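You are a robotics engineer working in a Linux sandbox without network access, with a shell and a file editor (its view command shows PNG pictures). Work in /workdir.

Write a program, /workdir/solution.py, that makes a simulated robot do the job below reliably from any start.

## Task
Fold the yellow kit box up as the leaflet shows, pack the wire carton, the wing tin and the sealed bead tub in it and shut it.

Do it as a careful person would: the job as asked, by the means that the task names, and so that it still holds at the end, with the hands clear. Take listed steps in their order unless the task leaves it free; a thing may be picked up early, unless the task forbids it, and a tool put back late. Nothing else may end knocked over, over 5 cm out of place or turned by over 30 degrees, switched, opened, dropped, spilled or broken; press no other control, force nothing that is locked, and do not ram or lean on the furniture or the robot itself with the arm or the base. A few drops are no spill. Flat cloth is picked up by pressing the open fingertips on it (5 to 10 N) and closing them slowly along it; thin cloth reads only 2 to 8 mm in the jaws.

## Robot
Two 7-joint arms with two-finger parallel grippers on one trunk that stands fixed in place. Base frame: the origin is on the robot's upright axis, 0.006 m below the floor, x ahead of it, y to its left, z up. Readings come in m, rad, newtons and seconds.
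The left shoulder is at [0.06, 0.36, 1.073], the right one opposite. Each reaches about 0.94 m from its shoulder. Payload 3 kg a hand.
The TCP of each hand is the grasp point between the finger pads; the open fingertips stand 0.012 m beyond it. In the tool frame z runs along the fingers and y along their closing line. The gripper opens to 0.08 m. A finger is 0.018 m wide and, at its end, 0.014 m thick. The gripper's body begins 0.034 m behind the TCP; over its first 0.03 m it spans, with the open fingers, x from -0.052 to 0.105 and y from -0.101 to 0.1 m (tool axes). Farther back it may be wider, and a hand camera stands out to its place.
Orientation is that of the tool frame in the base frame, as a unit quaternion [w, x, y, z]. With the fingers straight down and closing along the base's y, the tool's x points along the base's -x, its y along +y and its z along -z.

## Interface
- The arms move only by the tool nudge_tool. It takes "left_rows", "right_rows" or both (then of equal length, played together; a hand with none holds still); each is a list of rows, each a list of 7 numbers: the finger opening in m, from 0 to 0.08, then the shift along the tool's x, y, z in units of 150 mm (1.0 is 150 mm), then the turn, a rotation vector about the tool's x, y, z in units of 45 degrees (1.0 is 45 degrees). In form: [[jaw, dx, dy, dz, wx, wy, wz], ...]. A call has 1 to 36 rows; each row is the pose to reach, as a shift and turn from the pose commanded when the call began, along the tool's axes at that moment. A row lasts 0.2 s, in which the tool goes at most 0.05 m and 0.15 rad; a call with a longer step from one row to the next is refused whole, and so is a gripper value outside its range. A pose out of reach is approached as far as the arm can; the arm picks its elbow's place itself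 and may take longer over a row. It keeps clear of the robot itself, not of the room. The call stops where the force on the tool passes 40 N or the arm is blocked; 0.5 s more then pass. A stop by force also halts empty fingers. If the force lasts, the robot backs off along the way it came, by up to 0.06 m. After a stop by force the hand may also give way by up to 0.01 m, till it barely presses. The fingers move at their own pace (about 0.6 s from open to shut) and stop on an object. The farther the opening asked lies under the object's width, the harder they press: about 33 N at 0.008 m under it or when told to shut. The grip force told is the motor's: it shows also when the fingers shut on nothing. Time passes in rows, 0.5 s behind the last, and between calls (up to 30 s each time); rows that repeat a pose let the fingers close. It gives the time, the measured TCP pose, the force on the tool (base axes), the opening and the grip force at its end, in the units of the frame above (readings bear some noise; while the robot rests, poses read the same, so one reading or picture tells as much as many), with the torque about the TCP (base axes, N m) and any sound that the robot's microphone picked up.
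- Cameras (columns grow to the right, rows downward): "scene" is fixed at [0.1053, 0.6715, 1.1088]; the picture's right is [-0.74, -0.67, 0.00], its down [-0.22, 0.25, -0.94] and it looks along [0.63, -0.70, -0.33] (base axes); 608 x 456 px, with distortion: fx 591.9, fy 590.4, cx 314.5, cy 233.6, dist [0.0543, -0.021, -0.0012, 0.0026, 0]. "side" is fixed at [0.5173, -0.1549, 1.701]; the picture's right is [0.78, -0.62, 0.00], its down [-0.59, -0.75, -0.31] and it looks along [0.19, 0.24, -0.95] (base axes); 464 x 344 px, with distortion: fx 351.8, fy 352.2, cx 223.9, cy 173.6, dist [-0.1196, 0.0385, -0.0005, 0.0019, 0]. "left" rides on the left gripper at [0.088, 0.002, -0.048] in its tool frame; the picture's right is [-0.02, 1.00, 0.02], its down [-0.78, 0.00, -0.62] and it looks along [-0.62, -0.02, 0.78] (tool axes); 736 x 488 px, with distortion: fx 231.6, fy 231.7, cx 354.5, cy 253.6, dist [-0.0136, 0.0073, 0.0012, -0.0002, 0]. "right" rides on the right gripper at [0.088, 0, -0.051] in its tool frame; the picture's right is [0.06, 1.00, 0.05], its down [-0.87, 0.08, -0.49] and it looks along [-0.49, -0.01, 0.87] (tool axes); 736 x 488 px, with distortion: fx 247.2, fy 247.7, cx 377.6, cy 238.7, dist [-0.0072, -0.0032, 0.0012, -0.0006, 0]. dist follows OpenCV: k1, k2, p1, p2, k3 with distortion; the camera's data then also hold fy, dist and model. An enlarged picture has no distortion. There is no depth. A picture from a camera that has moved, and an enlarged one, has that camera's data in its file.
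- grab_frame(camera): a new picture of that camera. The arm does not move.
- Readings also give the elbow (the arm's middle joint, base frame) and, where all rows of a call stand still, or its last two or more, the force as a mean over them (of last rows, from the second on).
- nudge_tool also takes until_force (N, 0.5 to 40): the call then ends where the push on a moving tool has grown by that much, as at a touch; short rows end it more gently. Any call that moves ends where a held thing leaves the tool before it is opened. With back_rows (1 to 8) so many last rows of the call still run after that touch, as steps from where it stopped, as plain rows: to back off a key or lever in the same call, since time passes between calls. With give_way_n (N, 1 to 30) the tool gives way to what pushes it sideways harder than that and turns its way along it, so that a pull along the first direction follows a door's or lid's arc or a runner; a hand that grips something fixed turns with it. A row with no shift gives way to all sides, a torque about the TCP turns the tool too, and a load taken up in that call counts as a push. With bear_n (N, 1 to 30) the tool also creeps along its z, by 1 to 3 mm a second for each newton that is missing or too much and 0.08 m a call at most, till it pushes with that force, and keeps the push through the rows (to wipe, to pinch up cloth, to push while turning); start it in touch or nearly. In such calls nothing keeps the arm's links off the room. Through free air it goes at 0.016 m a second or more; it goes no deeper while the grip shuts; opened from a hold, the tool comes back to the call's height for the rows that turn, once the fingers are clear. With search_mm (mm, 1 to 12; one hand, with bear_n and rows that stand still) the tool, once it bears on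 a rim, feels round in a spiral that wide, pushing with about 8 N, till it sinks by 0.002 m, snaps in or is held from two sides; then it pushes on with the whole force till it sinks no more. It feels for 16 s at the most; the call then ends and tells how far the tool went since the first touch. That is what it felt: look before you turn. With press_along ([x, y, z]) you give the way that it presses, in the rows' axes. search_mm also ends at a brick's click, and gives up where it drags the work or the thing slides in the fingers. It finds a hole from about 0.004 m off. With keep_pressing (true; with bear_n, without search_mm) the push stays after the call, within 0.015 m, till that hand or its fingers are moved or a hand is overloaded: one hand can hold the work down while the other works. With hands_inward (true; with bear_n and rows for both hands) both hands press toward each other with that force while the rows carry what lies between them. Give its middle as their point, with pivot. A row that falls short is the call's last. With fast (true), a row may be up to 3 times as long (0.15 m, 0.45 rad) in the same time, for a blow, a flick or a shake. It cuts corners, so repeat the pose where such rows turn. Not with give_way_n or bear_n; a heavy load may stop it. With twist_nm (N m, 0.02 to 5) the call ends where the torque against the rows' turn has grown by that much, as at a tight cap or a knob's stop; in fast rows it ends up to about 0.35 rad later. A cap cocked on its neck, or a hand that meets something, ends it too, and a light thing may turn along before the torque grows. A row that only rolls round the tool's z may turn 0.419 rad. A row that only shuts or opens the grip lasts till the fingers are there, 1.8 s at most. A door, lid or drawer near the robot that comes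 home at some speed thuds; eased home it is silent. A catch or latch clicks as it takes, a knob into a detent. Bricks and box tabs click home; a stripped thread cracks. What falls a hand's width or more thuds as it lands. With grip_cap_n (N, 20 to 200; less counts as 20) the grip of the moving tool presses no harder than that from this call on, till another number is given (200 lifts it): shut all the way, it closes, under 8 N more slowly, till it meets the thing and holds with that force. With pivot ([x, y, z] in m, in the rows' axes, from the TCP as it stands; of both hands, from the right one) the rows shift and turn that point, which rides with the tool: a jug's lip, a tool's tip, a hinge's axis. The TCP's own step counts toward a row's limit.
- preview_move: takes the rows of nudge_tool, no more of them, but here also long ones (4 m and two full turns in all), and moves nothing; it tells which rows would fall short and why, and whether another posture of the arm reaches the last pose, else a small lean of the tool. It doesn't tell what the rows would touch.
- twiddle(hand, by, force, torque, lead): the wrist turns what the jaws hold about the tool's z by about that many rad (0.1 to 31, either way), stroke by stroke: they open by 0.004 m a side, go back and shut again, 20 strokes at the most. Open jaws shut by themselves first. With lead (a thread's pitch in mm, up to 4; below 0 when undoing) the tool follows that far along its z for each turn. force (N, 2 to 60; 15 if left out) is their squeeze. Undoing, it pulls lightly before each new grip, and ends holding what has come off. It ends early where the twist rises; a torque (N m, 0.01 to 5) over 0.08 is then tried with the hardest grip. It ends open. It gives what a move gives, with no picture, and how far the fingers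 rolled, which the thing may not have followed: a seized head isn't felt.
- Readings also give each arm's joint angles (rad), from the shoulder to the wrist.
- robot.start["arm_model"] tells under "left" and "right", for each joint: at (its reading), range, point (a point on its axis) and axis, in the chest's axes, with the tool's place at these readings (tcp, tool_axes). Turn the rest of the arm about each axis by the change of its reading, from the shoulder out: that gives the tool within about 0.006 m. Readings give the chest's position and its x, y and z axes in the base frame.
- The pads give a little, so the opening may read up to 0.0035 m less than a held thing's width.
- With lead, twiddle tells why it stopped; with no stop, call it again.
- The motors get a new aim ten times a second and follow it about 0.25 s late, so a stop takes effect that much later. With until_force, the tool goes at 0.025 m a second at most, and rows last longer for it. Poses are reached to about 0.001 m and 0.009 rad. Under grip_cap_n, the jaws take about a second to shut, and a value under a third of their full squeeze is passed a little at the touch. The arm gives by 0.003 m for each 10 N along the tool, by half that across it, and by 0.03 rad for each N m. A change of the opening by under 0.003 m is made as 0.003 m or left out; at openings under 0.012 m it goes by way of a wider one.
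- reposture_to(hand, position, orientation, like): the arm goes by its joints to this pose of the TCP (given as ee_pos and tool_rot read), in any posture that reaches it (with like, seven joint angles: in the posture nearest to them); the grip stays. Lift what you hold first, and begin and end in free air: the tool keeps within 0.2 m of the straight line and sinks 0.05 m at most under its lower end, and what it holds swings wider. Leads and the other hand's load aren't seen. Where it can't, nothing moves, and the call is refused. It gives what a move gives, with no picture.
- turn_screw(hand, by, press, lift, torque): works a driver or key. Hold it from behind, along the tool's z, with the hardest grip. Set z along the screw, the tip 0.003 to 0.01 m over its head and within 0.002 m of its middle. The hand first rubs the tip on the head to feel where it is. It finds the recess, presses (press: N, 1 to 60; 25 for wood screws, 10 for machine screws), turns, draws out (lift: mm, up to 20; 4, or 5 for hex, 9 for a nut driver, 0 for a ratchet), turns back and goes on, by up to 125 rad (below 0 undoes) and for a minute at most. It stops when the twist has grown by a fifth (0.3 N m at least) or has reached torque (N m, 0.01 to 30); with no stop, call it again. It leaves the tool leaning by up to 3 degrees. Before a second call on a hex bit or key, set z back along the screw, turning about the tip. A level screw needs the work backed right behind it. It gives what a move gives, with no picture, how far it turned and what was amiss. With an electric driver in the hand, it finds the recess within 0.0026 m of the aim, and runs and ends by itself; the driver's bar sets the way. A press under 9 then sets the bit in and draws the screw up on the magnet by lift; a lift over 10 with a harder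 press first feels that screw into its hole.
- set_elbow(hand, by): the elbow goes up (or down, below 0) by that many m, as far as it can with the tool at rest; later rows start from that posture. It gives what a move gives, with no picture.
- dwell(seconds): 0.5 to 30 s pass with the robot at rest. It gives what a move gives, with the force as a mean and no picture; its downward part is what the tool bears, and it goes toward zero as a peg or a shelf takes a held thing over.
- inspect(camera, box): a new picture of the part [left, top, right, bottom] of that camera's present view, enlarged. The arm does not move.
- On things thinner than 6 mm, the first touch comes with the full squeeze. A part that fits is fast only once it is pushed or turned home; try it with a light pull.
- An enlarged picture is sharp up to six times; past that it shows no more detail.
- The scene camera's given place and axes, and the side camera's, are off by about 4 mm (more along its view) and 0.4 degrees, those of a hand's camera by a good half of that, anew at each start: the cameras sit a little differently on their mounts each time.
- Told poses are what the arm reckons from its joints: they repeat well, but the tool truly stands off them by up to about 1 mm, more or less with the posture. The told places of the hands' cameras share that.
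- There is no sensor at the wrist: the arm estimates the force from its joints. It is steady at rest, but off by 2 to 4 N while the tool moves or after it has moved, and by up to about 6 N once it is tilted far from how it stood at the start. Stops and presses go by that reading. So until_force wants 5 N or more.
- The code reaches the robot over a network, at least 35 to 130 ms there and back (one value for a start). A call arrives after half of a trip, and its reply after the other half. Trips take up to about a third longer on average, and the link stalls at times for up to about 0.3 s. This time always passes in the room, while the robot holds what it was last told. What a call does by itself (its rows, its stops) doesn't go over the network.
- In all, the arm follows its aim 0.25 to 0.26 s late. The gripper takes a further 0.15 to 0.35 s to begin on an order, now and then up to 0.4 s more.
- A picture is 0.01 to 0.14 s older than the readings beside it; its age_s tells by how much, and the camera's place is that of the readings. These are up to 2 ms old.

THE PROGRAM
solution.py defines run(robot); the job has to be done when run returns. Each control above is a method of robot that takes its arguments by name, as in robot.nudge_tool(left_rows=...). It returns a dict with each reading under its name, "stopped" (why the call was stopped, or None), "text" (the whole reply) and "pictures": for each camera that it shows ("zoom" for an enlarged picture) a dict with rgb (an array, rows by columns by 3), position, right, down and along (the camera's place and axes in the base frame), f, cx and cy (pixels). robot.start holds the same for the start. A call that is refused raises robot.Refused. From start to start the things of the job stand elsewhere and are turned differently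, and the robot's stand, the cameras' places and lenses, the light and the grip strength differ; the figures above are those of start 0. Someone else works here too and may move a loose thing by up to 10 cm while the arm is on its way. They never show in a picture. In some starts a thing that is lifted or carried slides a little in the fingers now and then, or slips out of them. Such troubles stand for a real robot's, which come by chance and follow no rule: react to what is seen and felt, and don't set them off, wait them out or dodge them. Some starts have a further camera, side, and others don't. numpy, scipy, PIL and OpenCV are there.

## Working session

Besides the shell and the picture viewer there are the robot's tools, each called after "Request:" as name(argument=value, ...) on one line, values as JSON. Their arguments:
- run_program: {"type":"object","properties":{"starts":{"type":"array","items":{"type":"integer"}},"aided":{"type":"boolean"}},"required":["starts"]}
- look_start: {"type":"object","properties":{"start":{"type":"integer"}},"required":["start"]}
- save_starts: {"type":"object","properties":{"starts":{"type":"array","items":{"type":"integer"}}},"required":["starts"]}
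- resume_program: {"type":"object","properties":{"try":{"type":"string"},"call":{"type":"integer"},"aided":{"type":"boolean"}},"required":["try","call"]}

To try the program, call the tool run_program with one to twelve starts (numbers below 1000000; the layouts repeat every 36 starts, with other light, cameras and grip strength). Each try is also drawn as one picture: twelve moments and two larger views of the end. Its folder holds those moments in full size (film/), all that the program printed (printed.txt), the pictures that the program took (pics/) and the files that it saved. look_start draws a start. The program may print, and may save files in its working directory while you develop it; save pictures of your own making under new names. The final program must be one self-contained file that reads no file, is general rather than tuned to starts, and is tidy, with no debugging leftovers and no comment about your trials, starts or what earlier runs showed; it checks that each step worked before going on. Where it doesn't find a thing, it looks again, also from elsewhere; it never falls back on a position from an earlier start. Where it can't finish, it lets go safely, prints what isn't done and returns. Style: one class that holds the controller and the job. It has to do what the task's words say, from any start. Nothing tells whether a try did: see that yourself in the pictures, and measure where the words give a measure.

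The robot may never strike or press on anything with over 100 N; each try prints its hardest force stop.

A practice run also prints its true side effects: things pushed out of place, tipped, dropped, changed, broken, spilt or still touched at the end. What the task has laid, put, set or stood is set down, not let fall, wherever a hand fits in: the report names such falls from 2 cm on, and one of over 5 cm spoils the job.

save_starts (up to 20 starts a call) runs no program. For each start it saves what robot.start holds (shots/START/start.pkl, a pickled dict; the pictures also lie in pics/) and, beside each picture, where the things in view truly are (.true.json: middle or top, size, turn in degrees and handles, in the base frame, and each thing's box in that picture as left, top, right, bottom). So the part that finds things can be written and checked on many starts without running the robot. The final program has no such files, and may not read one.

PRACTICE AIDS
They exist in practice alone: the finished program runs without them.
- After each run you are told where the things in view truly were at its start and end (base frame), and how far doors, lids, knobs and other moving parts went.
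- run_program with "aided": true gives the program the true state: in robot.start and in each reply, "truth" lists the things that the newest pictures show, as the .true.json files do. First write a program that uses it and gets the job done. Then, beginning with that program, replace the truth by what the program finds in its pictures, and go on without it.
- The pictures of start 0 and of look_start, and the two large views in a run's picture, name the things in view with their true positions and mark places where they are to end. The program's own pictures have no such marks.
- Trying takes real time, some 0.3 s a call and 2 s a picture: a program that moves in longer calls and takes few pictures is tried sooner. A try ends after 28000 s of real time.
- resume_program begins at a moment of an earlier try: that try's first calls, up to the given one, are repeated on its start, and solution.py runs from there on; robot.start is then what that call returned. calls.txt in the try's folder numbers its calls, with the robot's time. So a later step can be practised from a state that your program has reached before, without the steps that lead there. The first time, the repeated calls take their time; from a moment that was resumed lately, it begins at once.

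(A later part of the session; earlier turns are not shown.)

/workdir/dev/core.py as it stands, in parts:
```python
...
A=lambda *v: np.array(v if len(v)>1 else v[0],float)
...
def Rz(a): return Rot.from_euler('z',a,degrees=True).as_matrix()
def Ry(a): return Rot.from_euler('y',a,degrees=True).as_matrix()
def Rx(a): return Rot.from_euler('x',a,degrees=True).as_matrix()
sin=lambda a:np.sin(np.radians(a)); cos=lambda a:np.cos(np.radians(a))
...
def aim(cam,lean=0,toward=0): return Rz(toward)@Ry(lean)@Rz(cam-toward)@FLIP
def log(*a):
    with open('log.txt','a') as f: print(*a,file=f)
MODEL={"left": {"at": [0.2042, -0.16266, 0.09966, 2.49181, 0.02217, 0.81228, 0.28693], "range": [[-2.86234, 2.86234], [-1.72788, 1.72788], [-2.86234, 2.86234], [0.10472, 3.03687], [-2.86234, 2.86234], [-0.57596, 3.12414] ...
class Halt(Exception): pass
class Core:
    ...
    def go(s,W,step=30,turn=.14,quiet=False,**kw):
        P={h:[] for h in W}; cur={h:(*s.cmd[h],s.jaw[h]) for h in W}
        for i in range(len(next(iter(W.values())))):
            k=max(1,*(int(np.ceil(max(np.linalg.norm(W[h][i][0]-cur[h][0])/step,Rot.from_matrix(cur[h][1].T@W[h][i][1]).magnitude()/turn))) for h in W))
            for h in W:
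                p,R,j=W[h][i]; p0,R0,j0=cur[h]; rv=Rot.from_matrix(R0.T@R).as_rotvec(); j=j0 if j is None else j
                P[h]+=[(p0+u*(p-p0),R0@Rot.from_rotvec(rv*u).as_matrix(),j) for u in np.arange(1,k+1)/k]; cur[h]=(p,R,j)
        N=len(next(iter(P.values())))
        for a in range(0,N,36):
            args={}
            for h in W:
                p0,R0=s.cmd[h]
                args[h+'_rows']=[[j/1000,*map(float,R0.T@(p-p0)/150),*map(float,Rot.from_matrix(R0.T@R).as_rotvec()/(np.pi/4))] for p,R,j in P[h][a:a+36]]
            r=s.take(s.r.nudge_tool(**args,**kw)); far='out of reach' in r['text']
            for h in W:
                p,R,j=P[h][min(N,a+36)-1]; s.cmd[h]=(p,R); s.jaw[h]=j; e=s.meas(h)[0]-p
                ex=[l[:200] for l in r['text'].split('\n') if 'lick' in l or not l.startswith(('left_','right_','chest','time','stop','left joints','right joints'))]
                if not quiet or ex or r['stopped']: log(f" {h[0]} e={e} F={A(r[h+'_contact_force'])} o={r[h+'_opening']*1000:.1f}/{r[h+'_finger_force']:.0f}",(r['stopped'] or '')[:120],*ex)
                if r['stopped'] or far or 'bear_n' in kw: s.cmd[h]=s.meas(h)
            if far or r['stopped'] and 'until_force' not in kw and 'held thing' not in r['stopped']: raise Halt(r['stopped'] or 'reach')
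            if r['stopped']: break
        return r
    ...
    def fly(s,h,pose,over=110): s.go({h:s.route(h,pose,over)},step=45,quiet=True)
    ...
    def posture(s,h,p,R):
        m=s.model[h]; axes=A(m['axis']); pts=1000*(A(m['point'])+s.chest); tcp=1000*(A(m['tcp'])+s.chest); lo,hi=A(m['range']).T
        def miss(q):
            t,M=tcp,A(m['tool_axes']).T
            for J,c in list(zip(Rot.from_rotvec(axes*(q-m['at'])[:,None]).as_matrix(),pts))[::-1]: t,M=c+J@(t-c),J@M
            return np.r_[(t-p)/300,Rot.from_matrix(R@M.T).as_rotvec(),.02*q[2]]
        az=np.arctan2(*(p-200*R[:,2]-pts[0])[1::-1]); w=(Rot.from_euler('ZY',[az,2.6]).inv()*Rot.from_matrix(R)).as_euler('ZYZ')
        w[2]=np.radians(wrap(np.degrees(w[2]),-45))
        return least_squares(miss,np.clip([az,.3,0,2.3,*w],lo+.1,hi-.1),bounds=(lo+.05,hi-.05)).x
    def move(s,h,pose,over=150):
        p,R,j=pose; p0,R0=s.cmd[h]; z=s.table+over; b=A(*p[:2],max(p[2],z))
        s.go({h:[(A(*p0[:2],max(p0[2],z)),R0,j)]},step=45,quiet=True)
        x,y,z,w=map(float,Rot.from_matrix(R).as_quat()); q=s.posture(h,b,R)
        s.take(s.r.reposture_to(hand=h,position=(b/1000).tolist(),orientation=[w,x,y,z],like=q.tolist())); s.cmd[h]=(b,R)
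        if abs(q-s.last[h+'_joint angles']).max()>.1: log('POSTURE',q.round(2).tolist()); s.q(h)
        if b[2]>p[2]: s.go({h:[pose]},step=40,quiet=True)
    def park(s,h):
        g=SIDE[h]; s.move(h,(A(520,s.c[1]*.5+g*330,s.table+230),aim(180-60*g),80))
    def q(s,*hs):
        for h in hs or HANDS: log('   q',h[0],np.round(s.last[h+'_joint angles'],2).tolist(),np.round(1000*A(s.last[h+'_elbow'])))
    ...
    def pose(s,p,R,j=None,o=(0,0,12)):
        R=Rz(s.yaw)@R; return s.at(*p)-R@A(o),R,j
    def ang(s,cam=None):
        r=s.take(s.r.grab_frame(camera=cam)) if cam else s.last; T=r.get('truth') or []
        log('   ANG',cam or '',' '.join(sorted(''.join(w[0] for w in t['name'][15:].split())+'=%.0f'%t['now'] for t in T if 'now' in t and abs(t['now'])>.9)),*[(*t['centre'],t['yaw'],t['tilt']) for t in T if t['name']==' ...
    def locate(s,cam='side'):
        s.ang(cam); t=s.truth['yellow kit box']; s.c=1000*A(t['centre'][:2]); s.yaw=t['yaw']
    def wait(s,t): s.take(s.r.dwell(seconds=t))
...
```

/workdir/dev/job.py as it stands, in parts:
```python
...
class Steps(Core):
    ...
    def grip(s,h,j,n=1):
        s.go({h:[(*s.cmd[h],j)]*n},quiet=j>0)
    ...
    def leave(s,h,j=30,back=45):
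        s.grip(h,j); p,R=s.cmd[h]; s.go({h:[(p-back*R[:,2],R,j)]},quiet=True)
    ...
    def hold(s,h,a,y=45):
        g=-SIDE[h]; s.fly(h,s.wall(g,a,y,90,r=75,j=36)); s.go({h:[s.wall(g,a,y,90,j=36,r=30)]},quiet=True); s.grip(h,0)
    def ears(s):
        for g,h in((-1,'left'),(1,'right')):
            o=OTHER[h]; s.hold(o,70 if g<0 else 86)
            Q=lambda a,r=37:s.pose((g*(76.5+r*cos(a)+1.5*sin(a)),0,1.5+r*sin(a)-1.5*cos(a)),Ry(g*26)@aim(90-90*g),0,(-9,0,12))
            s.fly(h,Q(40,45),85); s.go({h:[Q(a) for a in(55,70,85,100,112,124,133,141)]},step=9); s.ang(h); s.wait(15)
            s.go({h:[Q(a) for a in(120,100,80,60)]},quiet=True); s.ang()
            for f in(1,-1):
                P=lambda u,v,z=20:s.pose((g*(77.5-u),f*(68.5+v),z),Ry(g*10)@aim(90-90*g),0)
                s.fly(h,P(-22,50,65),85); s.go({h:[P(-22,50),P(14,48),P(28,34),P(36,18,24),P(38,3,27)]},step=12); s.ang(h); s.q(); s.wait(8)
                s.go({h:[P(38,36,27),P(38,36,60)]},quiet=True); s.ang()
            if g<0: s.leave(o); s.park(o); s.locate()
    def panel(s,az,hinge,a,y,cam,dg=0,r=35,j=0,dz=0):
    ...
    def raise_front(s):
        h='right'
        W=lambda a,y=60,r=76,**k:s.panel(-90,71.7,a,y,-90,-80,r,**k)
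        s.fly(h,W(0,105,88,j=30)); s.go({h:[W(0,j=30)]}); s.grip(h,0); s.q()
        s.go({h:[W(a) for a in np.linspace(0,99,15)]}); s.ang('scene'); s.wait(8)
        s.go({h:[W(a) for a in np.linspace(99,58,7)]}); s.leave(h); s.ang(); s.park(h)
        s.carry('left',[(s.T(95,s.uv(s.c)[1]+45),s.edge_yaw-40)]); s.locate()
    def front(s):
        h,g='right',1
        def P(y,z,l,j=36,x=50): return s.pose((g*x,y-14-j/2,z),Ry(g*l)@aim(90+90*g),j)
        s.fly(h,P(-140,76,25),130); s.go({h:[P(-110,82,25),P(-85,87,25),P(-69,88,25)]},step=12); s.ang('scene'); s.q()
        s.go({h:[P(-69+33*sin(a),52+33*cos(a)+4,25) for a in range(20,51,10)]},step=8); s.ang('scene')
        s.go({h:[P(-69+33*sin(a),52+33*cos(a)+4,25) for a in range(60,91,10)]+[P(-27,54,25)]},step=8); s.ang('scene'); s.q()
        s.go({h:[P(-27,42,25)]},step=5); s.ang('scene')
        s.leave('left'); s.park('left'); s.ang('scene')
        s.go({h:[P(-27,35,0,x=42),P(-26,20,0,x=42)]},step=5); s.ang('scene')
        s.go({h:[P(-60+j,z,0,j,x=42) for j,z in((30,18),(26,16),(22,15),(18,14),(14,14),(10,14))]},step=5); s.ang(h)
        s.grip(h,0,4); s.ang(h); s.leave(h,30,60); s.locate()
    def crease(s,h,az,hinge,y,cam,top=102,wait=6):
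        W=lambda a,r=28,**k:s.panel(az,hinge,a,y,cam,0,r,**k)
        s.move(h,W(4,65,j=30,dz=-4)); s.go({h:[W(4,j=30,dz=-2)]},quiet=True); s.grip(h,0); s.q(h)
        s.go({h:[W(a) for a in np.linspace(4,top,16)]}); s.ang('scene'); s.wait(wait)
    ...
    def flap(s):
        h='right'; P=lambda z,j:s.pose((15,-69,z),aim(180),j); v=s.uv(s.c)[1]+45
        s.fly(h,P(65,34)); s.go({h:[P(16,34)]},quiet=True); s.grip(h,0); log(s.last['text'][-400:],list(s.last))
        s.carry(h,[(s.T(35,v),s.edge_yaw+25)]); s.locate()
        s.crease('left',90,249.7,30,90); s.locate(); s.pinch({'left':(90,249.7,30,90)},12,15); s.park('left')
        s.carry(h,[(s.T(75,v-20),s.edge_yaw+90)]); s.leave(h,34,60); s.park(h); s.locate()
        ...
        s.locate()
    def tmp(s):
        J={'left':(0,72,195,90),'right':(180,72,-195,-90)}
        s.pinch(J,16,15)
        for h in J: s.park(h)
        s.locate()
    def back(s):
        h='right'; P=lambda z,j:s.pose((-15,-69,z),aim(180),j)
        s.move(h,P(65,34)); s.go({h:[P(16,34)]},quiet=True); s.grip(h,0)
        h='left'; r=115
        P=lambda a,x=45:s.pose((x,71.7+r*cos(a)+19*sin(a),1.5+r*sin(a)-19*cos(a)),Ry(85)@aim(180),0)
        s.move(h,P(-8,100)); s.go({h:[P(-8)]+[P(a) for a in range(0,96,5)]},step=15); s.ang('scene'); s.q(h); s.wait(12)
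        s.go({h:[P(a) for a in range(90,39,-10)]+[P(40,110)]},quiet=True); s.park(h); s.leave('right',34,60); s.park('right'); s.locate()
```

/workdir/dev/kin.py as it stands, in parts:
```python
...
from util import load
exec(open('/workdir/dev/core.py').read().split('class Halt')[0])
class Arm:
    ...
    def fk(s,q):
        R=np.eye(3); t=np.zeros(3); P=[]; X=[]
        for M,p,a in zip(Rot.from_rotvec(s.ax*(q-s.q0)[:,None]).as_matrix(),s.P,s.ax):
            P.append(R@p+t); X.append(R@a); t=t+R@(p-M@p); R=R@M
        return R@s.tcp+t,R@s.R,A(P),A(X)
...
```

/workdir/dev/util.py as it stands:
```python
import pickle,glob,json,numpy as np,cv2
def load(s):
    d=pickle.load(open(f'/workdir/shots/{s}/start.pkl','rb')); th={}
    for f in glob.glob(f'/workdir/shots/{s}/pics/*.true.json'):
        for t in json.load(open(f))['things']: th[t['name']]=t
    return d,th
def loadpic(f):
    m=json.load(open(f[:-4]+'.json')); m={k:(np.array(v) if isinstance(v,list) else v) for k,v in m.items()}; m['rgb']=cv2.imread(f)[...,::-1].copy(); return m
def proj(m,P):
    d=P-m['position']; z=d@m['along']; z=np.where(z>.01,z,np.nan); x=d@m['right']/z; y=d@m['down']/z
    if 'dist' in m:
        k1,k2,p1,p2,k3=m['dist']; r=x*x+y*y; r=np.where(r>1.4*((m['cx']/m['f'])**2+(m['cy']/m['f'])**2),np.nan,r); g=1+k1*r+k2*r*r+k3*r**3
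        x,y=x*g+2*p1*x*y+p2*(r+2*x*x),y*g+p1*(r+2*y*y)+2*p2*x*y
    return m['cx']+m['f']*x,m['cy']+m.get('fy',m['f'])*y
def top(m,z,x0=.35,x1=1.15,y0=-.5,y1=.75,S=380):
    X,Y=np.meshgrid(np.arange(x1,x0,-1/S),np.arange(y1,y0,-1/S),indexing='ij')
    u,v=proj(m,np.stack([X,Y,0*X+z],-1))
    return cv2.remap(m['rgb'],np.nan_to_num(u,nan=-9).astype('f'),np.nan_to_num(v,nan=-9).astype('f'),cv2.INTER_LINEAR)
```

```bash
cd /workdir && dev/L 100 260 | sed -E 's/ (fw|iw|wt|ls|rs|lfe|rfe)=[-0-9]+//g'; dev/V
```

```text
runs/037_start16 10:50:08
   ANG side rbe=56 rlw=66 (0.613, 0.083, 0.747, 90.0, 0)
 l e=[ 0.1  0.8 -0.6] F=[1.4 0.5 2.3] o=43.9/0 
 r e=[ 0.6 -0.8  0.3] F=[-0.4 -2.5 -2.2] o=43.5/0 
   ANG  bw=-1 l=-2 lbe=66 lf=96 llw=116 rbe=56 rlw=116 (0.616, 0.081, 0.749, 90.0, 1)
 l e=[-0.4  0.8  0.4] F=[ 1.7 -0.5  3.1] o=28.2/2 
 r e=[ 0.3 -0.5  0.4] F=[-0.5 -1.6 -1.8] o=28.2/3 
   ANG  bw=-2 l=-3 lbe=66 lf=96 llw=121 rbe=56 rlw=116 (0.616, 0.083, 0.752, 90.0, 2)
 l e=[-0.4  1.4 -0.3] F=[1.2 0.3 2.7] o=27.9/0 
 r e=[ 0.  -1.4 -0.1] F=[ 0.1 -1.8 -2.2] o=27.5/1 
   ANG  lbe=66 lf=96 llw=124 rbe=56 rlw=121 (0.615, 0.083, 0.747, 90.0, 0)
 l e=[-0.3  1.1  0.1] F=[ 0.4 -0.4  3.5] o=28.6/2 
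 r e=[ 0.  -0.9  0. ] F=[ 1.2 -0.1 -1.8] o=27.9/2 
   ANG scene lbe=66 lf=96 llw=137 rbe=56 rlw=136 (0.615, 0.08, 0.747, 90.0, 0)
 l e=[ 0.1 -0.6  0.2] F=[ 2.5 -3.4  3.1] o=20.7/2 
 r e=[-0.2  0.4  0.1] F=[-1.6  2.8 -1.6] o=21.8/3 
   ANG  lbe=66 lf=96 llw=149 rbe=56 rlw=147 (0.615, 0.076, 0.748, 90.0, 0)
 l e=[ 0.2 -0.3 -0.2] F=[ 1.9 -4.2  3.1] o=15.6/3 stopped in row 1 (left hand): the held thing left the tool; the commanded pose is now the measured one
 r e=[-0.1  0.2  0. ] F=[ 0.4  3.4 -2.3] o=16.3/2 stopped in row 1 (left hand): the held thing left the tool; the commanded pose is now the measured one
   ANG  lbe=66 lf=96 llw=159 rbe=56 rlw=155 (0.616, 0.076, 0.747, 90.0, 0)
   ANG scene lbe=66 lf=96 llw=95 rbe=56 rlw=93 (0.616, 0.075, 0.747, 91.0, 0)
   ANG side rbe=56 rlw=93 (0.616, 0.075, 0.747, 91.0, 0)
 r e=[-0.2 -0.1  0.1] F=[-1.5  0.5  1.4] o=9.2/42 
POSTURE [-1.53, -1.68, 2.11, 2.77, -2.81, 2.69, 1.34]
   q l [-1.53, 1.26, 1.24, 2.7, 0.48, 0.51, 0.82] [ 149.  666. 1143.]
 l e=[-0.  -0.4 45.7] F=[ 1.4 -3.9  4.1] o=9.9/0 stopped in row 5 (left hand): the force on the tool passed its limit at 114 N (the readings are from after the stop); th
HALT stopped in row 5 (left hand): the force on the tool passed its limit at 114 N (the readings are from after the stop); the commanded pose is now the measured one
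   q l [-1.34, 1.45, 0.91, 2.48, 0.35, 0.53, 0.62] [ 195.  657. 1062.]
   q r [0.58, 1.05, 0.03, 1.19, -0.03, 0.9, -0.98] [ 324. -187. 1157.]
   ANG scene lbe=66 lf=96 rbe=56 rlw=93 (0.616, 0.075, 0.747, 91.0, 0)
   ANG side lbe=66 lf=96 rbe=56 rlw=93 (0.616, 0.075, 0.747, 91.0, 0)
   ANG left lbe=66 lf=96 rbe=56 rlw=93 (0.616, 0.075, 0.747, 91.0, 0)
   ANG right lf=96 rbe=56 rlw=93 (0.616, 0.075, 0.747, 91.0, 0)
```

```bash
cd /workdir && tail -10 runs/037_start16/calls.txt | tr '\n' ';'; python3 - <<'E'
import sys; sys.path.insert(0,'dev')
from kin import *
print(ARM['left'].fk(np.zeros(7))[1].round(2).tolist(), ARM['left'].fk(np.zeros(7))[3].round().tolist())
t=open('dev/core.py').read()
t=t.replace("        w[2]=np.radians(wrap","        az,w=-SIDE[h]*az,w*(-SIDE[h],1,-SIDE[h])\n        w[2]=np.radians(wrap")
t=t.replace("q.round(2).tolist()); s.q(h)","q.round(2).tolist()); s.q(h)\n        if abs(q-s.last[h+'_joint angles']).max()>.6 or abs(q[2])>1: raise Halt('posture')")
open('dev/core.py','w').write(t)
t=open('dev/job.py').read()
t=t[:t.index('    def tmp(s)')]+t[t.index('    def back(s)'):]
open('dev/job.py','w').write(t)
E
dev/B "s.back()"
```

```text
202 484.1 s nudge_tool;203 485.1 s nudge_tool;204 486.6 s nudge_tool;205 488.4 s nudge_tool;206 492.3 s reposture_to;207 494.0 s nudge_tool;208 494.2 s grab_frame;209 494.3 s grab_frame;210 494.4 s grab_frame;211 494.5 s grab_frame;[[1.0, 0.0, -0.0], [-0.0, 1.0, -0.0], [0.0, 0.0, 1.0]] [[0.0, 0.0, -1.0], [0.0, 1.0, 0.0], [-0.0, 0.0, -1.0], [-0.0, 1.0, 0.0], [0.0, 0.0, -1.0], [-0.0, 1.0, 0.0], [0.0, 0.0, -1.0]]
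```

```bash
cd /workdir && python3 - <<'E'
t=open('dev/job.py').read()
t=t[:t.index('    def back(s)')]+'''    def lidpt(s,b,l,r,n):
        a=b+l; return 71.7+45*cos(b)+r*cos(a)+n*sin(a),1.5+45*sin(b)+r*sin(a)-n*cos(a)
    def back(s):
        h='right'; P=lambda z,j:s.pose((-15,-69,z),aim(180),j)
        if s.jaw[h]: s.move(h,P(65,34)); s.go({h:[P(16,34)]},quiet=True); s.grip(h,0)
        h='left'
        P=lambda b,l,x=50:s.pose((x,*s.lidpt(b,l,50,1.5+11*abs(cos(b+l))+17*abs(sin(b+l)))),Ry(85)@aim(180),0)
        s.move(h,P(-8,0,100)); s.go({h:[P(-8,0)]+[P(a,a/6) for a in range(0,93,4)]},step=15); s.ang('scene'); s.q(h); s.wait(12)
        s.go({h:[P(a,0) for a in range(90,39,-10)]+[P(40,0,110)]},quiet=True); s.park(h); s.leave('right',34,60); s.park('right'); s.locate()
    def shut(s):
        h='right'; P=lambda z:s.pose((-68,-35,z),Ry(-78)@aim(0),0,(-9,0,12))
        s.move(h,P(58)); s.go({h:[P(47)]},step=5,quiet=True); s.go({h:[P(36)]},step=2); s.ang()
        h='left'
        P=lambda b,l,x=45,r=105:s.pose((x,*s.lidpt(b,l,r,1.5+9*abs(cos(b+l))+18*abs(sin(b+l)))),Ry(80)@aim(180),0)
        s.move(h,P(40,0,110)); s.go({h:[P(40,0)]+[P(a,0) for a in range(45,91,5)]},step=15); s.ang()
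        for l in (20,40,55,65,72):
            s.go({h:[P(90,l)]},step=6); s.ang('right' if l>50 else None)
        p,R=s.cmd['right']; s.go({'right':[(p+20*UP,R,0),(p+20*UP-40*R[:,2],R,0)]},quiet=True); s.ang()
        for l in (78,84,88,90,92):
            s.go({h:[P(90,l)]},step=3); s.ang()
        s.ang('right'); s.wait(15); p,R=s.cmd[h]; s.go({h:[(p+60*UP,R,0)]},step=6); s.ang('right'); s.park(h); s.park('right'); s.locate()
'''
open('dev/job.py','w').write(t)
E
dev/B "s.back(); s.shut()"
```

```text
(no output)
```

Request:
resume_program(try="037_start16", call=204, aided=true)

```text
start 16: the program ran to its end; ended at 493 s after 8 calls; force stops 1, the hardest at 113 N; side effects: kit box front is still touched; kit box inner is still touched; picture: runs/038_start16/film.png
truly, at the start (base frame, m): yellow kit box middle [0.682, 0.075, 0.747], turned -1.0 degrees; wire carton middle [0.741, -0.137, 0.754], turned 63.0 degrees; yellow kit box inside top [0.682, 0.077, 0.749], turned -1.0 degrees; wing tin middle [0.661, -0.159, 0.754], turned 122.0 degrees; sealed bead tub middle [0.562, -0.139, 0.756], turned 136.0 degrees; round punch middle [0.571, -0.302, 0.774], turned -73.0 degrees; round punch middle [0.612, -0.29, 0.774], turned -73.0 degrees; round punch middle [0.654, -0.277, 0.774], turned -73.0 degrees; yellow kit box left back ear middle [0.585, 0.171, 0.747], turned to 0.0 degrees (shut 90.0, open 0.0); yellow kit box left lid wing middle [0.597, 0.263, 0.747], turned to 0.0 degrees (shut 90.0, open 0.0); round punch middle [0.695, -0.265, 0.774], turned -73.0 degrees; guide plate middle [0.609, -0.454, 0.753], turned -91.0 degrees; punch stand middle [0.674, -0.271, 0.753], turned -73.0 degrees; round punch middle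 [0.736, -0.253, 0.774], turned -73.0 degrees; cutter die middle [0.721, -0.437, 0.771], turned -97.0 degrees; yellow kit box left side middle [0.582, 0.077, 0.747], turned to -0.0 degrees (shut 90.0, open 0.0)
truly, at the end (base frame, m): yellow kit box middle [0.616, 0.075, 0.747], turned 91.0 degrees; wire carton middle [0.741, -0.137, 0.754], turned 63.0 degrees; yellow kit box inside top [0.614, 0.075, 0.749], turned 91.0 degrees; wing tin middle [0.661, -0.159, 0.754], turned 122.0 degrees; sealed bead tub middle [0.562, -0.139, 0.756], turned 136.0 degrees; yellow kit box inner wall middle [0.681, 0.076, 0.771], turned to 101.0 degrees (shut 90.0, open 0.0); yellow kit box front wall middle [0.688, 0.076, 0.77], turned to 89.6 degrees (shut 90.0, open 0.0); yellow kit box wall top middle [0.685, 0.076, 0.793], turned to 79.5 degrees (shut 90.0, open 0.0); yellow kit box left front ear middle [0.686, 0.028, 0.77], turned to 89.6 degrees (shut 90.0, open 0.0); yellow kit box right lid wing middle [0.428, 0.142, 0.763], turned to 92.6 degrees (shut 90.0, open 0.0); yellow kit box left side middle [0.618, -0.002, 0.77], turned to 88.7 degrees (shut 90.0, open 0.0); yellow kit box right back ear middle [0.533, 0.129, 0.77], turned to 55.6 degrees (shut 90.0, open 0.0); yellow kit box lid middle [0.433, 0.071, 0.746], turned to -0.7 degrees (shut 90.0, open 0.0); yellow kit box right side middle [0.615, 0.152, 0.77], turned to 88.7 degrees (shut 90.0, open 0.0); yellow kit box back wall middle [0.522, 0.073, 0.747], turned to -0.4 degrees (shut 90.0, open 0.0); yellow kit box lid flap middle [0.368, 0.07, 0.763], turned to 95.5 degrees (shut 90.0, open 0.0)
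truly, parts that move: yellow kit box left back ear turns from 90 (shut) to 0 (open) degrees: 0 at the start, 0 to 66.5 on the way, 66.4 at the end; yellow kit box left lid wing turns from 90 (shut) to 0 (open) degrees: 0 at the start, 0 to 158.7 on the way, 94.6 at the end; yellow kit box left side turns from 90 (shut) to 0 (open) degrees: -0 at the start, -0 to 88.7 on the way, 88.7 at the end; yellow kit box right lid wing turns from 90 (shut) to 0 (open) degrees: 66.1 at the start, 66.1 to 154.9 on the way, 92.6 at the end; yellow kit box right back ear turns from 90 (shut) to 0 (open) degrees: 55.7 at the start, 55.6 to 55.7 on the way, 55.6 at the end; yellow kit box right side turns from 90 (shut) to 0 (open) degrees: 88.6 at the start, 88.6 to 88.7 on the way, 88.7 at the end; yellow kit box lid flap turns from 90 (shut) to 0 (open) degrees: 95.5 at the start, 95.5 to 95.5 on the way, 95.5 at the end; yellow kit box lid turns from 90 (shut) to 0 (open) degrees: -0.2 at the start, -2.7 to 0.1 on the way, -0.7 at the end
```

```bash
cd /workdir && dev/L 100 260 | sed -E 's/ (fw|iw|wt|ls|rs|lfe|rfe)=[-0-9]+//g'; dev/V 8 | tail -1
```

```text
runs/038_start16 10:51:59
   ANG side lbe=66 llw=95 rbe=56 rlw=93 (0.616, 0.075, 0.747, 91.0, 0)
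 l e=[-0.3 -0.5 39.5] F=[ 0.4 -4.   5.3] o=9.9/0 stopped in row 5 (left hand): the force on the tool passed its limit at 113 N (the readings are from after the stop); th
HALT stopped in row 5 (left hand): the force on the tool passed its limit at 113 N (the readings are from after the stop); the commanded pose is now the measured one
   q l [-0.08, 0.77, 0.02, 2.32, 1.51, 1.48, 0.05] [ 338.  381. 1242.]
   q r [0.57, 1.06, 0.03, 1.19, -0.03, 0.9, -0.98] [ 324. -187. 1157.]
   ANG scene lbe=66 lf=96 rbe=56 rlw=93 (0.616, 0.075, 0.747, 91.0, 0)
   ANG side lbe=66 lf=96 rbe=56 rlw=93 (0.616, 0.075, 0.747, 91.0, 0)
   ANG left lbe=66 lf=96 rbe=56 rlw=93 (0.616, 0.075, 0.747, 91.0, 0)
   ANG right lf=96 rbe=56 rlw=93 (0.616, 0.075, 0.747, 91.0, 0)
```

```bash
cd /workdir && python3 - <<'E'
t=open('dev/core.py').read()
t=t.replace("        N=len(next(iter(P.values())))\n","""        N=len(next(iter(P.values())))
        for h in P:
            for p,R,j in P[h]:
                X=p+HULL@R.T; bad=(X[:,2]<s.table+1)&((X[:,:2]-s.edge)@Rz(s.edge_yaw)[:2,0]>-4)
                if bad.any(): raise Halt(f'table {h} {HULL[bad]} {X[bad]}')
""")
t=t.replace("class Halt","HULL=A([(x,g*y,z) for g in(-1,0,1) for x,y,z in((20,101,-34),(-20,101,-34),(31,101,-60),(-31,101,-60),(-52,18,-34),(-52,18,-64),(105,22,-40),(105,22,-64))])\nclass Halt",1)
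open('dev/core.py','w').write(t)
t=open('dev/job.py').read()
t=t.replace("s.lidpt(b,l,50,1.5+11*abs(cos(b+l))+17*abs(sin(b+l)))),Ry(85)@aim(180),0)","s.lidpt(b,l,80,19)),Rx(b+l)@Ry(90)@aim(90),0)").replace("P(a,a/6)","P(a,a/5)")
open('dev/job.py','w').write(t)
E
dev/B "s.back(); s.shut()"
```

```text
(no output)
```

Request:
resume_program(try="037_start16", call=204, aided=true)

```text
start 16: the program ran to its end; ended at 494 s after 8 calls; force stops 0; side effects: kit box front is still touched; kit box inner is still touched; picture: runs/039_start16/film.png
truly, at the start (base frame, m): yellow kit box middle [0.682, 0.075, 0.747], turned -1.0 degrees; wire carton middle [0.741, -0.137, 0.754], turned 63.0 degrees; yellow kit box inside top [0.682, 0.077, 0.749], turned -1.0 degrees; wing tin middle [0.661, -0.159, 0.754], turned 122.0 degrees; sealed bead tub middle [0.562, -0.139, 0.756], turned 136.0 degrees; round punch middle [0.571, -0.302, 0.774], turned -73.0 degrees; round punch middle [0.612, -0.29, 0.774], turned -73.0 degrees; round punch middle [0.654, -0.277, 0.774], turned -73.0 degrees; yellow kit box left back ear middle [0.585, 0.171, 0.747], turned to 0.0 degrees (shut 90.0, open 0.0); yellow kit box left lid wing middle [0.597, 0.263, 0.747], turned to 0.0 degrees (shut 90.0, open 0.0); round punch middle [0.695, -0.265, 0.774], turned -73.0 degrees; guide plate middle [0.609, -0.454, 0.753], turned -91.0 degrees; punch stand middle [0.674, -0.271, 0.753], turned -73.0 degrees; round punch middle [0.736, -0.253, 0.774], turned -73.0 degrees; cutter die middle [0.721, -0.437, 0.771], turned -97.0 degrees; yellow kit box left side middle [0.582, 0.077, 0.747], turned to -0.0 degrees (shut 90.0, open 0.0)
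truly, at the end (base frame, m): yellow kit box middle [0.616, 0.075, 0.747], turned 91.0 degrees; wire carton middle [0.741, -0.137, 0.754], turned 63.0 degrees; yellow kit box inside top [0.614, 0.075, 0.749], turned 91.0 degrees; wing tin middle [0.661, -0.159, 0.754], turned 122.0 degrees; sealed bead tub middle [0.562, -0.139, 0.756], turned 136.0 degrees; yellow kit box inner wall middle [0.681, 0.076, 0.771], turned to 101.0 degrees (shut 90.0, open 0.0); yellow kit box front wall middle [0.688, 0.076, 0.77], turned to 89.6 degrees (shut 90.0, open 0.0); yellow kit box wall top middle [0.685, 0.076, 0.793], turned to 79.4 degrees (shut 90.0, open 0.0); yellow kit box left front ear middle [0.686, 0.028, 0.77], turned to 89.6 degrees (shut 90.0, open 0.0); yellow kit box right lid wing middle [0.428, 0.142, 0.763], turned to 92.6 degrees (shut 90.0, open 0.0); yellow kit box left side middle [0.618, -0.002, 0.77], turned to 88.7 degrees (shut 90.0, open 0.0); yellow kit box right side middle [0.615, 0.152, 0.77], turned to 88.7 degrees (shut 90.0, open 0.0); yellow kit box lid middle [0.433, 0.071, 0.746], turned to -0.7 degrees (shut 90.0, open 0.0); yellow kit box lid flap middle [0.368, 0.07, 0.763], turned to 95.5 degrees (shut 90.0, open 0.0); yellow kit box right back ear middle [0.533, 0.129, 0.77], turned to 55.6 degrees (shut 90.0, open 0.0); yellow kit box left back ear middle [0.539, 0.02, 0.77], turned to 66.4 degrees (shut 90.0, open 0.0)
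truly, parts that move: yellow kit box left back ear turns from 90 (shut) to 0 (open) degrees: 0 at the start, 0 to 66.4 on the way, 66.4 at the end; yellow kit box left lid wing turns from 90 (shut) to 0 (open) degrees: 0 at the start, 0 to 94.6 on the way, 94.6 at the end; yellow kit box left side turns from 90 (shut) to 0 (open) degrees: -0 at the start, -0 to 88.7 on the way, 88.7 at the end; yellow kit box inner wall turns from 90 (shut) to 0 (open) degrees: 101 at the start, 101 to 101.1 on the way, 101 at the end; yellow kit box front wall turns from 90 (shut) to 0 (open) degrees: 89.6 at the start, 89.6 to 89.6 on the way, 89.6 at the end; yellow kit box wall top turns from 90 (shut) to 0 (open) degrees: 79.4 at the start, 79.4 to 79.4 on the way, 79.4 at the end; yellow kit box left front ear turns from 90 (shut) to 0 (open) degrees: 89.6 at the start, 89.6 to 89.6 on the way, 89.6 at the end; yellow kit box right side turns from 90 (shut) to 0 (open) degrees: 88.7 at the start, 88.7 to 88.7 on the way, 88.7 at the end
```

```bash
cd /workdir && dev/L 100 260 | sed -E 's/ (fw|iw|wt|ls|rs|lfe|rfe)=[-0-9]+//g'; dev/V 8 | tail -1
```

```text
runs/039_start16 10:52:58
   ANG side lbe=66 llw=95 rbe=56 (0.616, 0.075, 0.747, 91.0, 0)
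 l e=[-0.4  0.4  5.7] F=[ 1.  -3.7  2.7] o=0.0/31 stopped in row 5 (left hand): the arm was blocked (forearm on something outside); the commanded pose is now the measured the left forearm leant on something, up to 40 N
HALT stopped in row 5 (left hand): the arm was blocked (forearm on something outside); the commanded pose is now the measured one
   q l [-0.11, 0.94, 0.02, 2.26, 1.48, 1.55, -1.77] [ 363.  392. 1191.]
   q r [0.57, 1.05, 0.03, 1.19, -0.03, 0.9, -0.98] [ 324. -187. 1157.]
   ANG scene lbe=66 lf=96 rbe=56 rlw=93 (0.616, 0.075, 0.747, 91.0, 0)
   ANG side lbe=66 lf=96 rbe=56 rlw=93 (0.616, 0.075, 0.747, 91.0, 0)
   ANG left lbe=66 lf=96 rbe=56 rlw=93 (0.616, 0.075, 0.747, 91.0, 0)
   ANG right lbe=66 lf=96 rbe=56 rlw=93 (0.616, 0.075, 0.747, 91.0, 0)
```

```bash
cd /workdir
sed -i 's/Rx(b+l)@Ry(90)@aim(90)/Rx(b+l)@Ry(80)@aim(90)/; s/P(-8,0,100)/P(-6,0,100)/; s/\[P(-8,0)\]/[P(-6,0)]/; s/s.lidpt(b,l,80,19)/s.lidpt(b,l,80,22)/' dev/job.py
dev/B "s.back(); s.shut()"
```

```text
(no output)
```

Request:
resume_program(try="037_start16", call=204, aided=true)

```text
start 16: the program ran to its end; ended at 500 s after 9 calls; force stops 1, the hardest at 48 N; side effects: kit box front is still touched; kit box inner is still touched; kit box lid is still touched; picture: runs/040_start16/film.png
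truly, at the start (base frame, m): yellow kit box middle [0.682, 0.075, 0.747], turned -1.0 degrees; wire carton middle [0.741, -0.137, 0.754], turned 63.0 degrees; yellow kit box inside top [0.682, 0.077, 0.749], turned -1.0 degrees; wing tin middle [0.661, -0.159, 0.754], turned 122.0 degrees; sealed bead tub middle [0.562, -0.139, 0.756], turned 136.0 degrees; round punch middle [0.571, -0.302, 0.774], turned -73.0 degrees; round punch middle [0.612, -0.29, 0.774], turned -73.0 degrees; round punch middle [0.654, -0.277, 0.774], turned -73.0 degrees; yellow kit box left back ear middle [0.585, 0.171, 0.747], turned to 0.0 degrees (shut 90.0, open 0.0); yellow kit box left lid wing middle [0.597, 0.263, 0.747], turned to 0.0 degrees (shut 90.0, open 0.0); round punch middle [0.695, -0.265, 0.774], turned -73.0 degrees; guide plate middle [0.609, -0.454, 0.753], turned -91.0 degrees; punch stand middle [0.674, -0.271, 0.753], turned -73.0 degrees; round punch middle [0.736, -0.253, 0.774], turned -73.0 degrees; cutter die middle [0.721, -0.437, 0.771], turned -97.0 degrees; yellow kit box left side middle [0.582, 0.077, 0.747], turned to -0.0 degrees (shut 90.0, open 0.0)
truly, at the end (base frame, m): yellow kit box middle [0.628, 0.066, 0.75], turned 89.0 degrees; wire carton middle [0.741, -0.137, 0.754], turned 63.0 degrees; yellow kit box inside top [0.626, 0.066, 0.752], turned 89.0 degrees; wing tin middle [0.661, -0.159, 0.754], turned 122.0 degrees; sealed bead tub middle [0.562, -0.139, 0.756], turned 136.0 degrees; yellow kit box inner wall middle [0.694, 0.064, 0.771], turned to 99.8 degrees (shut 90.0, open 0.0); yellow kit box front wall middle [0.7, 0.064, 0.77], turned to 90.5 degrees (shut 90.0, open 0.0); yellow kit box wall top middle [0.698, 0.064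, 0.793], turned to 80.8 degrees (shut 90.0, open 0.0); yellow kit box left front ear middle [0.696, 0.016, 0.77], turned to 90.0 degrees (shut 90.0, open 0.0); yellow kit box right lid wing middle [0.552, 0.144, 0.821], turned to 75.3 degrees (shut 90.0, open 0.0); yellow kit box lid flap middle [0.572, 0.067, 0.879], turned to 95.5 degrees (shut 90.0, open 0.0); yellow kit box lid middle [0.534, 0.068, 0.824], turned to 100.3 degrees (shut 90.0, open 0.0); yellow kit box left side middle [0.627, -0.011, 0.773], turned to 88.8 degrees (shut 90.0, open 0.0); yellow kit box right back ear middle [0.548, 0.124, 0.777], turned to 56.1 degrees (shut 90.0, open 0.0); yellow kit box right side middle [0.631, 0.143, 0.773], turned to 88.7 degrees (shut 90.0, open 0.0); yellow kit box left back ear middle [0.567, 0.015, 0.776], turned to 107.2 degrees (shut 90.0, open 0.0)
truly, parts that move: yellow kit box left back ear turns from 90 (shut) to 0 (open) degrees: 0 at the start, 0 to 117.6 on the way, 107.2 at the end; yellow kit box left lid wing turns from 90 (shut) to 0 (open) degrees: 0 at the start, 0 to 94.6 on the way, 94.6 at the end; yellow kit box left side turns from 90 (shut) to 0 (open) degrees: -0 at the start, -0 to 88.8 on the way, 88.8 at the end; yellow kit box inner wall turns from 90 (shut) to 0 (open) degrees: 101 at the start, 99.8 to 101 on the way, 99.8 at the end; yellow kit box front wall turns from 90 (shut) to 0 (open) degrees: 89.6 at the start, 89.6 to 90.5 on the way, 90.5 at the end; yellow kit box wall top turns from 90 (shut) to 0 (open) degrees: 79.4 at the start, 79.4 to 80.8 on the way, 80.8 at the end; yellow kit box left front ear turns from 90 (shut) to 0 (open) degrees: 89.6 at the start, 89.6 to 90 on the way, 90 at the end; yellow kit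 box right side turns from 90 (shut) to 0 (open) degrees: 88.7 at the start, 88.7 to 88.7 on the way, 88.7 at the end
```

```bash
cd /workdir && dev/L 100 260 | sed -E 's/ (fw|iw|wt|ls|rs|lfe|rfe)=[-0-9]+//g'; dev/V 8 | tail -1
```

```text
runs/040_start16 10:54:02
   ANG side lbe=66 llw=95 rbe=56 (0.616, 0.075, 0.747, 91.0, 0)
 l e=[-17.    3.1   3.5] F=[-0.3 -3.6  2.3] o=8.5/0 stopped in row 28 (left hand): the force on the tool passed its limit at 48 N (the readings are from after the stop); th heard: click, click
HALT stopped in row 28 (left hand): the force on the tool passed its limit at 48 N (the readings are from after the stop); the commanded pose is now the measured one
   q l [-0.05, 0.65, 0.07, 2.11, 1.44, 1.62, 0.68] [ 316.  367. 1275.]
   q r [0.55, 1.08, 0.02, 1.15, -0.02, 0.93, -0.97] [ 329. -192. 1151.]
   ANG scene l=100 lbe=108 lf=96 rbe=56 rlw=75 (0.627, 0.066, 0.751, 89.0, 3)
   ANG side l=100 lbe=108 lf=96 rbe=56 rlw=75 (0.628, 0.066, 0.75, 89.0, 3)
   ANG left l=100 lbe=108 lf=96 rbe=56 rlw=75 (0.628, 0.066, 0.75, 89.0, 3)
   ANG right l=100 lbe=107 lf=96 rbe=56 rlw=75 (0.628, 0.066, 0.75, 89.0, 3)
```

View /workdir/pics/m.png

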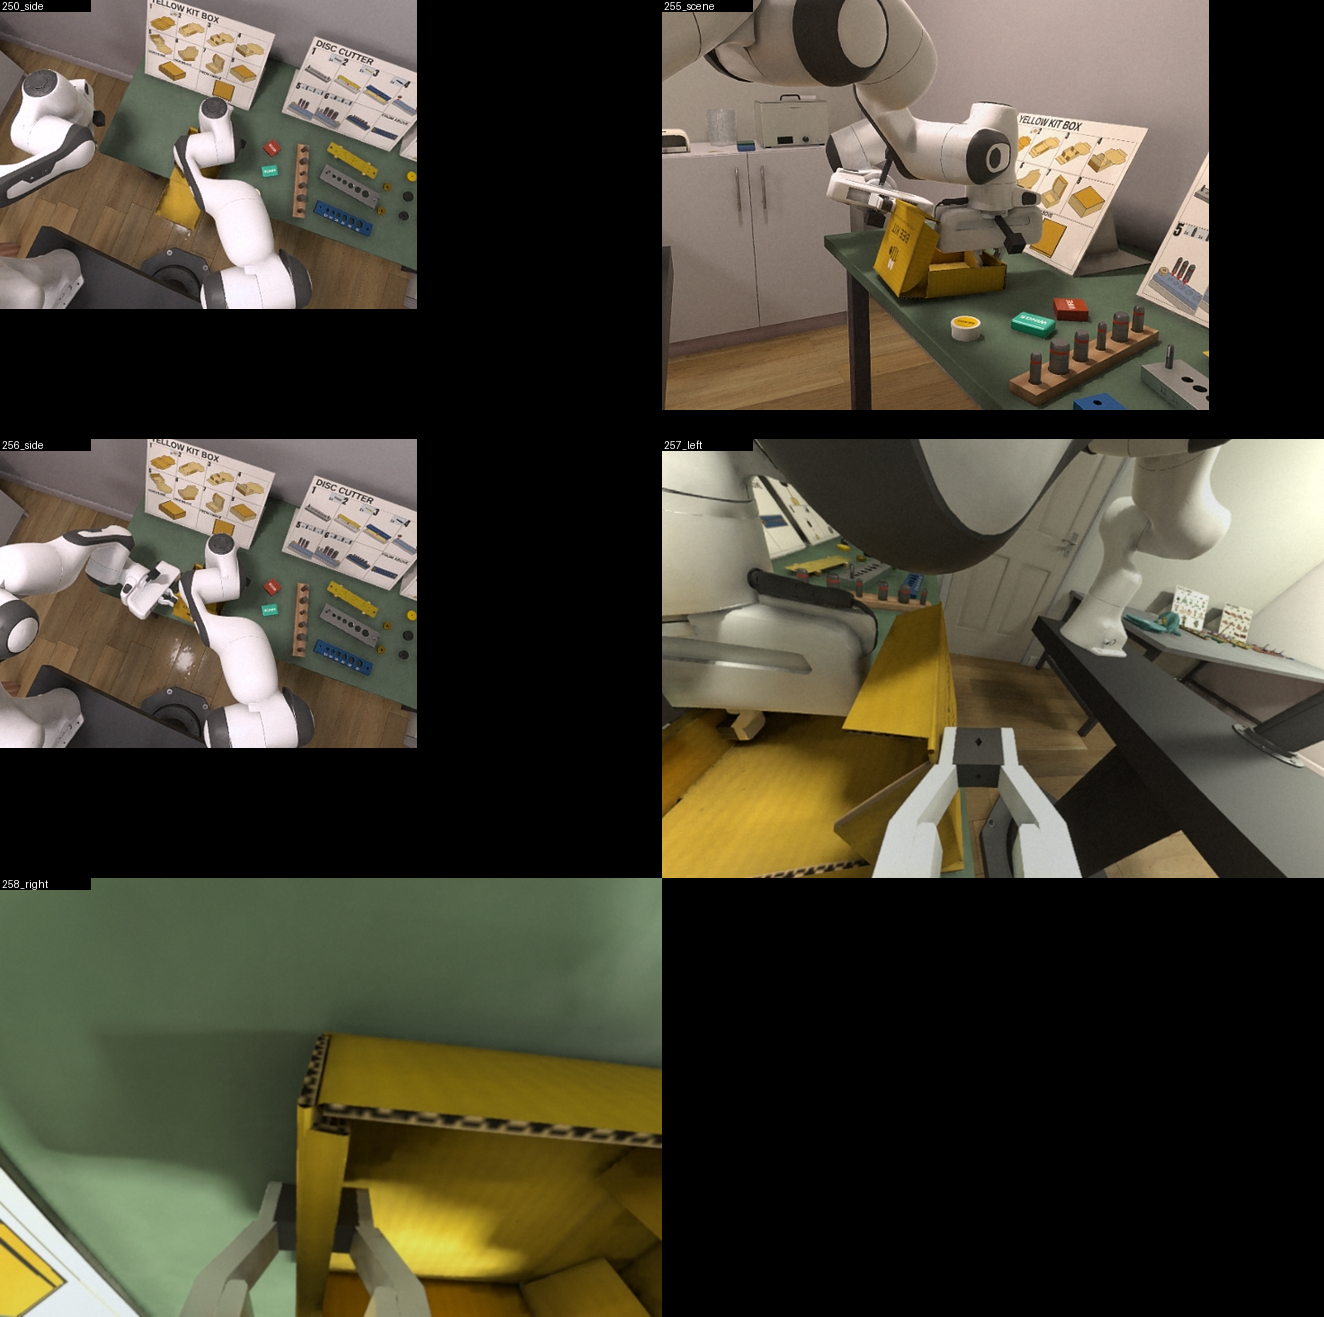

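```bash
cd /workdir
python3 - <<'E'
t=open('dev/job.py').read()
t=t.replace("(55,70,85,100,112,124,133,141)","(55,70,85,100,112,124,131,137)")
a=t.index("                P=lambda u,v,z=20"); b=t.index("            if g<0: s.leave(o)")
t=t[:a]+'''                P=lambda u,v,z=16:s.pose((g*(77.5-u),f*(68.5+v),z),Ry(g*10)@Rx(-f*18)@aim(90-90*g),0)
                s.fly(h,P(-22,50,65),85); s.go({h:[P(-22,50),P(12,48),P(26,32),P(34,15),P(38,0)]},step=12); s.ang()
                s.go({h:[P(32,-13),P(22-3*f,-22)]},step=8); s.ang(); s.wait(10)
                s.go({h:[P(38,0),P(38,32),P(38,32,62)]},quiet=True); s.ang()
'''+t[b:]
t=t.replace("g=-SIDE[h]; s.fly(h,","g=-SIDE[h]; s.move(h,").replace("s.fly(h,Q(40,45),85)","s.move(h,Q(40,45))").replace("s.fly(h,W(0,105,88,j=30))","s.move(h,W(0,105,88,j=30))").replace("s.fly(h,P(-140,76,25),130)","s.move(h,P(-140,76,25))")
t=t.replace("s.grip(h,0,4); s.ang(h); s.leave(h,30,60); s.locate()","""s.grip(h,0,4); s.ang(h); s.leave(h,30,60); s.locate()
        P=lambda z:s.pose((0,-68,z),aim(180),0); s.go({h:[P(70),P(55)]},quiet=True)
        for z in(48,45,42): s.go({h:[P(z)]},step=2); s.ang()
        s.go({h:[P(70)]},quiet=True); s.ang()""")
t=t.replace("; log(s.last['text'][-400:],list(s.last))","").replace("(90,249.7,30,90)},12,15)","(90,249.7,30,90)},13,15)")
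open('dev/job.py','w').write(t)
E
dev/B "s.park('left'); s.park('right'); s.ears(); s.raise_front(); s.front(); s.flap(); s.wings(); s.back(); s.shut()"
```

```text
(no output)
```

Request:
resume_program(try="027_start16", call=30, aided=true)

```text
start 16: the program ran to its end; ended at 329 s after 105 calls; force stops 1, the hardest at 43 N; side effects: kit box inner is still touched; picture: runs/041_start16/film.png
truly, at the start (base frame, m): yellow kit box middle [0.682, 0.075, 0.747], turned -1.0 degrees; wire carton middle [0.741, -0.137, 0.754], turned 63.0 degrees; yellow kit box inside top [0.682, 0.077, 0.749], turned -1.0 degrees; wing tin middle [0.661, -0.159, 0.754], turned 122.0 degrees; sealed bead tub middle [0.562, -0.139, 0.756], turned 136.0 degrees; round punch middle [0.571, -0.302, 0.774], turned -73.0 degrees; round punch middle [0.612, -0.29, 0.774], turned -73.0 degrees; round punch middle [0.654, -0.277, 0.774], turned -73.0 degrees; yellow kit box left back ear middle [0.585, 0.171, 0.747], turned to 0.0 degrees (shut 90.0, open 0.0); yellow kit box left lid wing middle [0.597, 0.263, 0.747], turned to 0.0 degrees (shut 90.0, open 0.0); round punch middle [0.695, -0.265, 0.774], turned -73.0 degrees; guide plate middle [0.609, -0.454, 0.753], turned -91.0 degrees; punch stand middle [0.674, -0.271, 0.753], turned -73.0 degrees; round punch middle [0.736, -0.253, 0.774], turned -73.0 degrees; cutter die middle [0.721, -0.437, 0.771], turned -97.0 degrees; yellow kit box left side middle [0.582, 0.077, 0.747], turned to -0.0 degrees (shut 90.0, open 0.0)
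truly, at the end (base frame, m): yellow kit box middle [0.517, 0.066, 0.747], turned -40.0 degrees; wire carton middle [0.741, -0.137, 0.754], turned 63.0 degrees; yellow kit box inside top [0.518, 0.067, 0.749], turned -40.0 degrees; wing tin middle [0.661, -0.159, 0.754], turned 122.0 degrees; sealed bead tub middle [0.562, -0.139, 0.756], turned 136.0 degrees; yellow kit box right front ear middle [0.512, -0.021, 0.774], turned to 88.1 degrees (shut 90.0, open 0.0); yellow kit box inner wall middle [0.465, 0.004, 0.796], turned to 56.7 degrees (shut 90.0, open 0.0); yellow kit box wall top middle [0.452, -0.012, 0.784], turned to 50.9 degrees (shut 90.0, open 0.0); yellow kit box front wall middle [0.461, -0.001, 0.764], turned to 48.4 degrees (shut 90.0, open 0.0); yellow kit box right side middle [0.578, 0.014, 0.77], turned to 80.8 degrees (shut 90.0, open 0.0); yellow kit box left front ear middle [0.43, 0.046, 0.775], turned to 83.4 degrees (shut 90.0, open 0.0); yellow kit box right back ear middle [0.605, 0.085, 0.774], turned to 81.6 degrees (shut 90.0, open 0.0); yellow kit box left side middle [0.455, 0.118, 0.769], turned to 77.1 degrees (shut 90.0, open 0.0); yellow kit box left back ear middle [0.517, 0.153, 0.775], turned to 93.0 degrees (shut 90.0, open 0.0); yellow kit box back wall middle [0.578, 0.138, 0.747], turned to -0.3 degrees (shut 90.0, open 0.0); yellow kit box left lid wing middle [0.569, 0.265, 0.747], turned to 1.2 degrees (shut 90.0, open 0.0)
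truly, parts that move: yellow kit box left back ear turns from 90 (shut) to 0 (open) degrees: 0 at the start, 0 to 156.7 on the way, 93 at the end; yellow kit box left lid wing turns from 90 (shut) to 0 (open) degrees: 0 at the start, 0 to 1.2 on the way, 1.2 at the end; yellow kit box left side turns from 90 (shut) to 0 (open) degrees: -0 at the start, -0 to 90.2 on the way, 77.1 at the end; yellow kit box right front ear turns from 90 (shut) to 0 (open) degrees: 0.1 at the start, -1 to 152.3 on the way, 88.1 at the end; yellow kit box right side turns from 90 (shut) to 0 (open) degrees: 69.9 at the start, 69.6 to 135.2 on the way, 80.8 at the end; yellow kit box front wall turns from 90 (shut) to 0 (open) degrees: 0.1 at the start, -1.8 to 90.8 on the way, 48.4 at the end; yellow kit box wall top turns from 90 (shut) to 0 (open) degrees: -0 at the start, -0.1 to 97.1 on the way, 50.9 at the end; yellow kit box inner wall turns from 90 (shut) to 0 (open) degrees: -0 at the start, -0.1 to 109.6 on the way, 56.7 at the end
```

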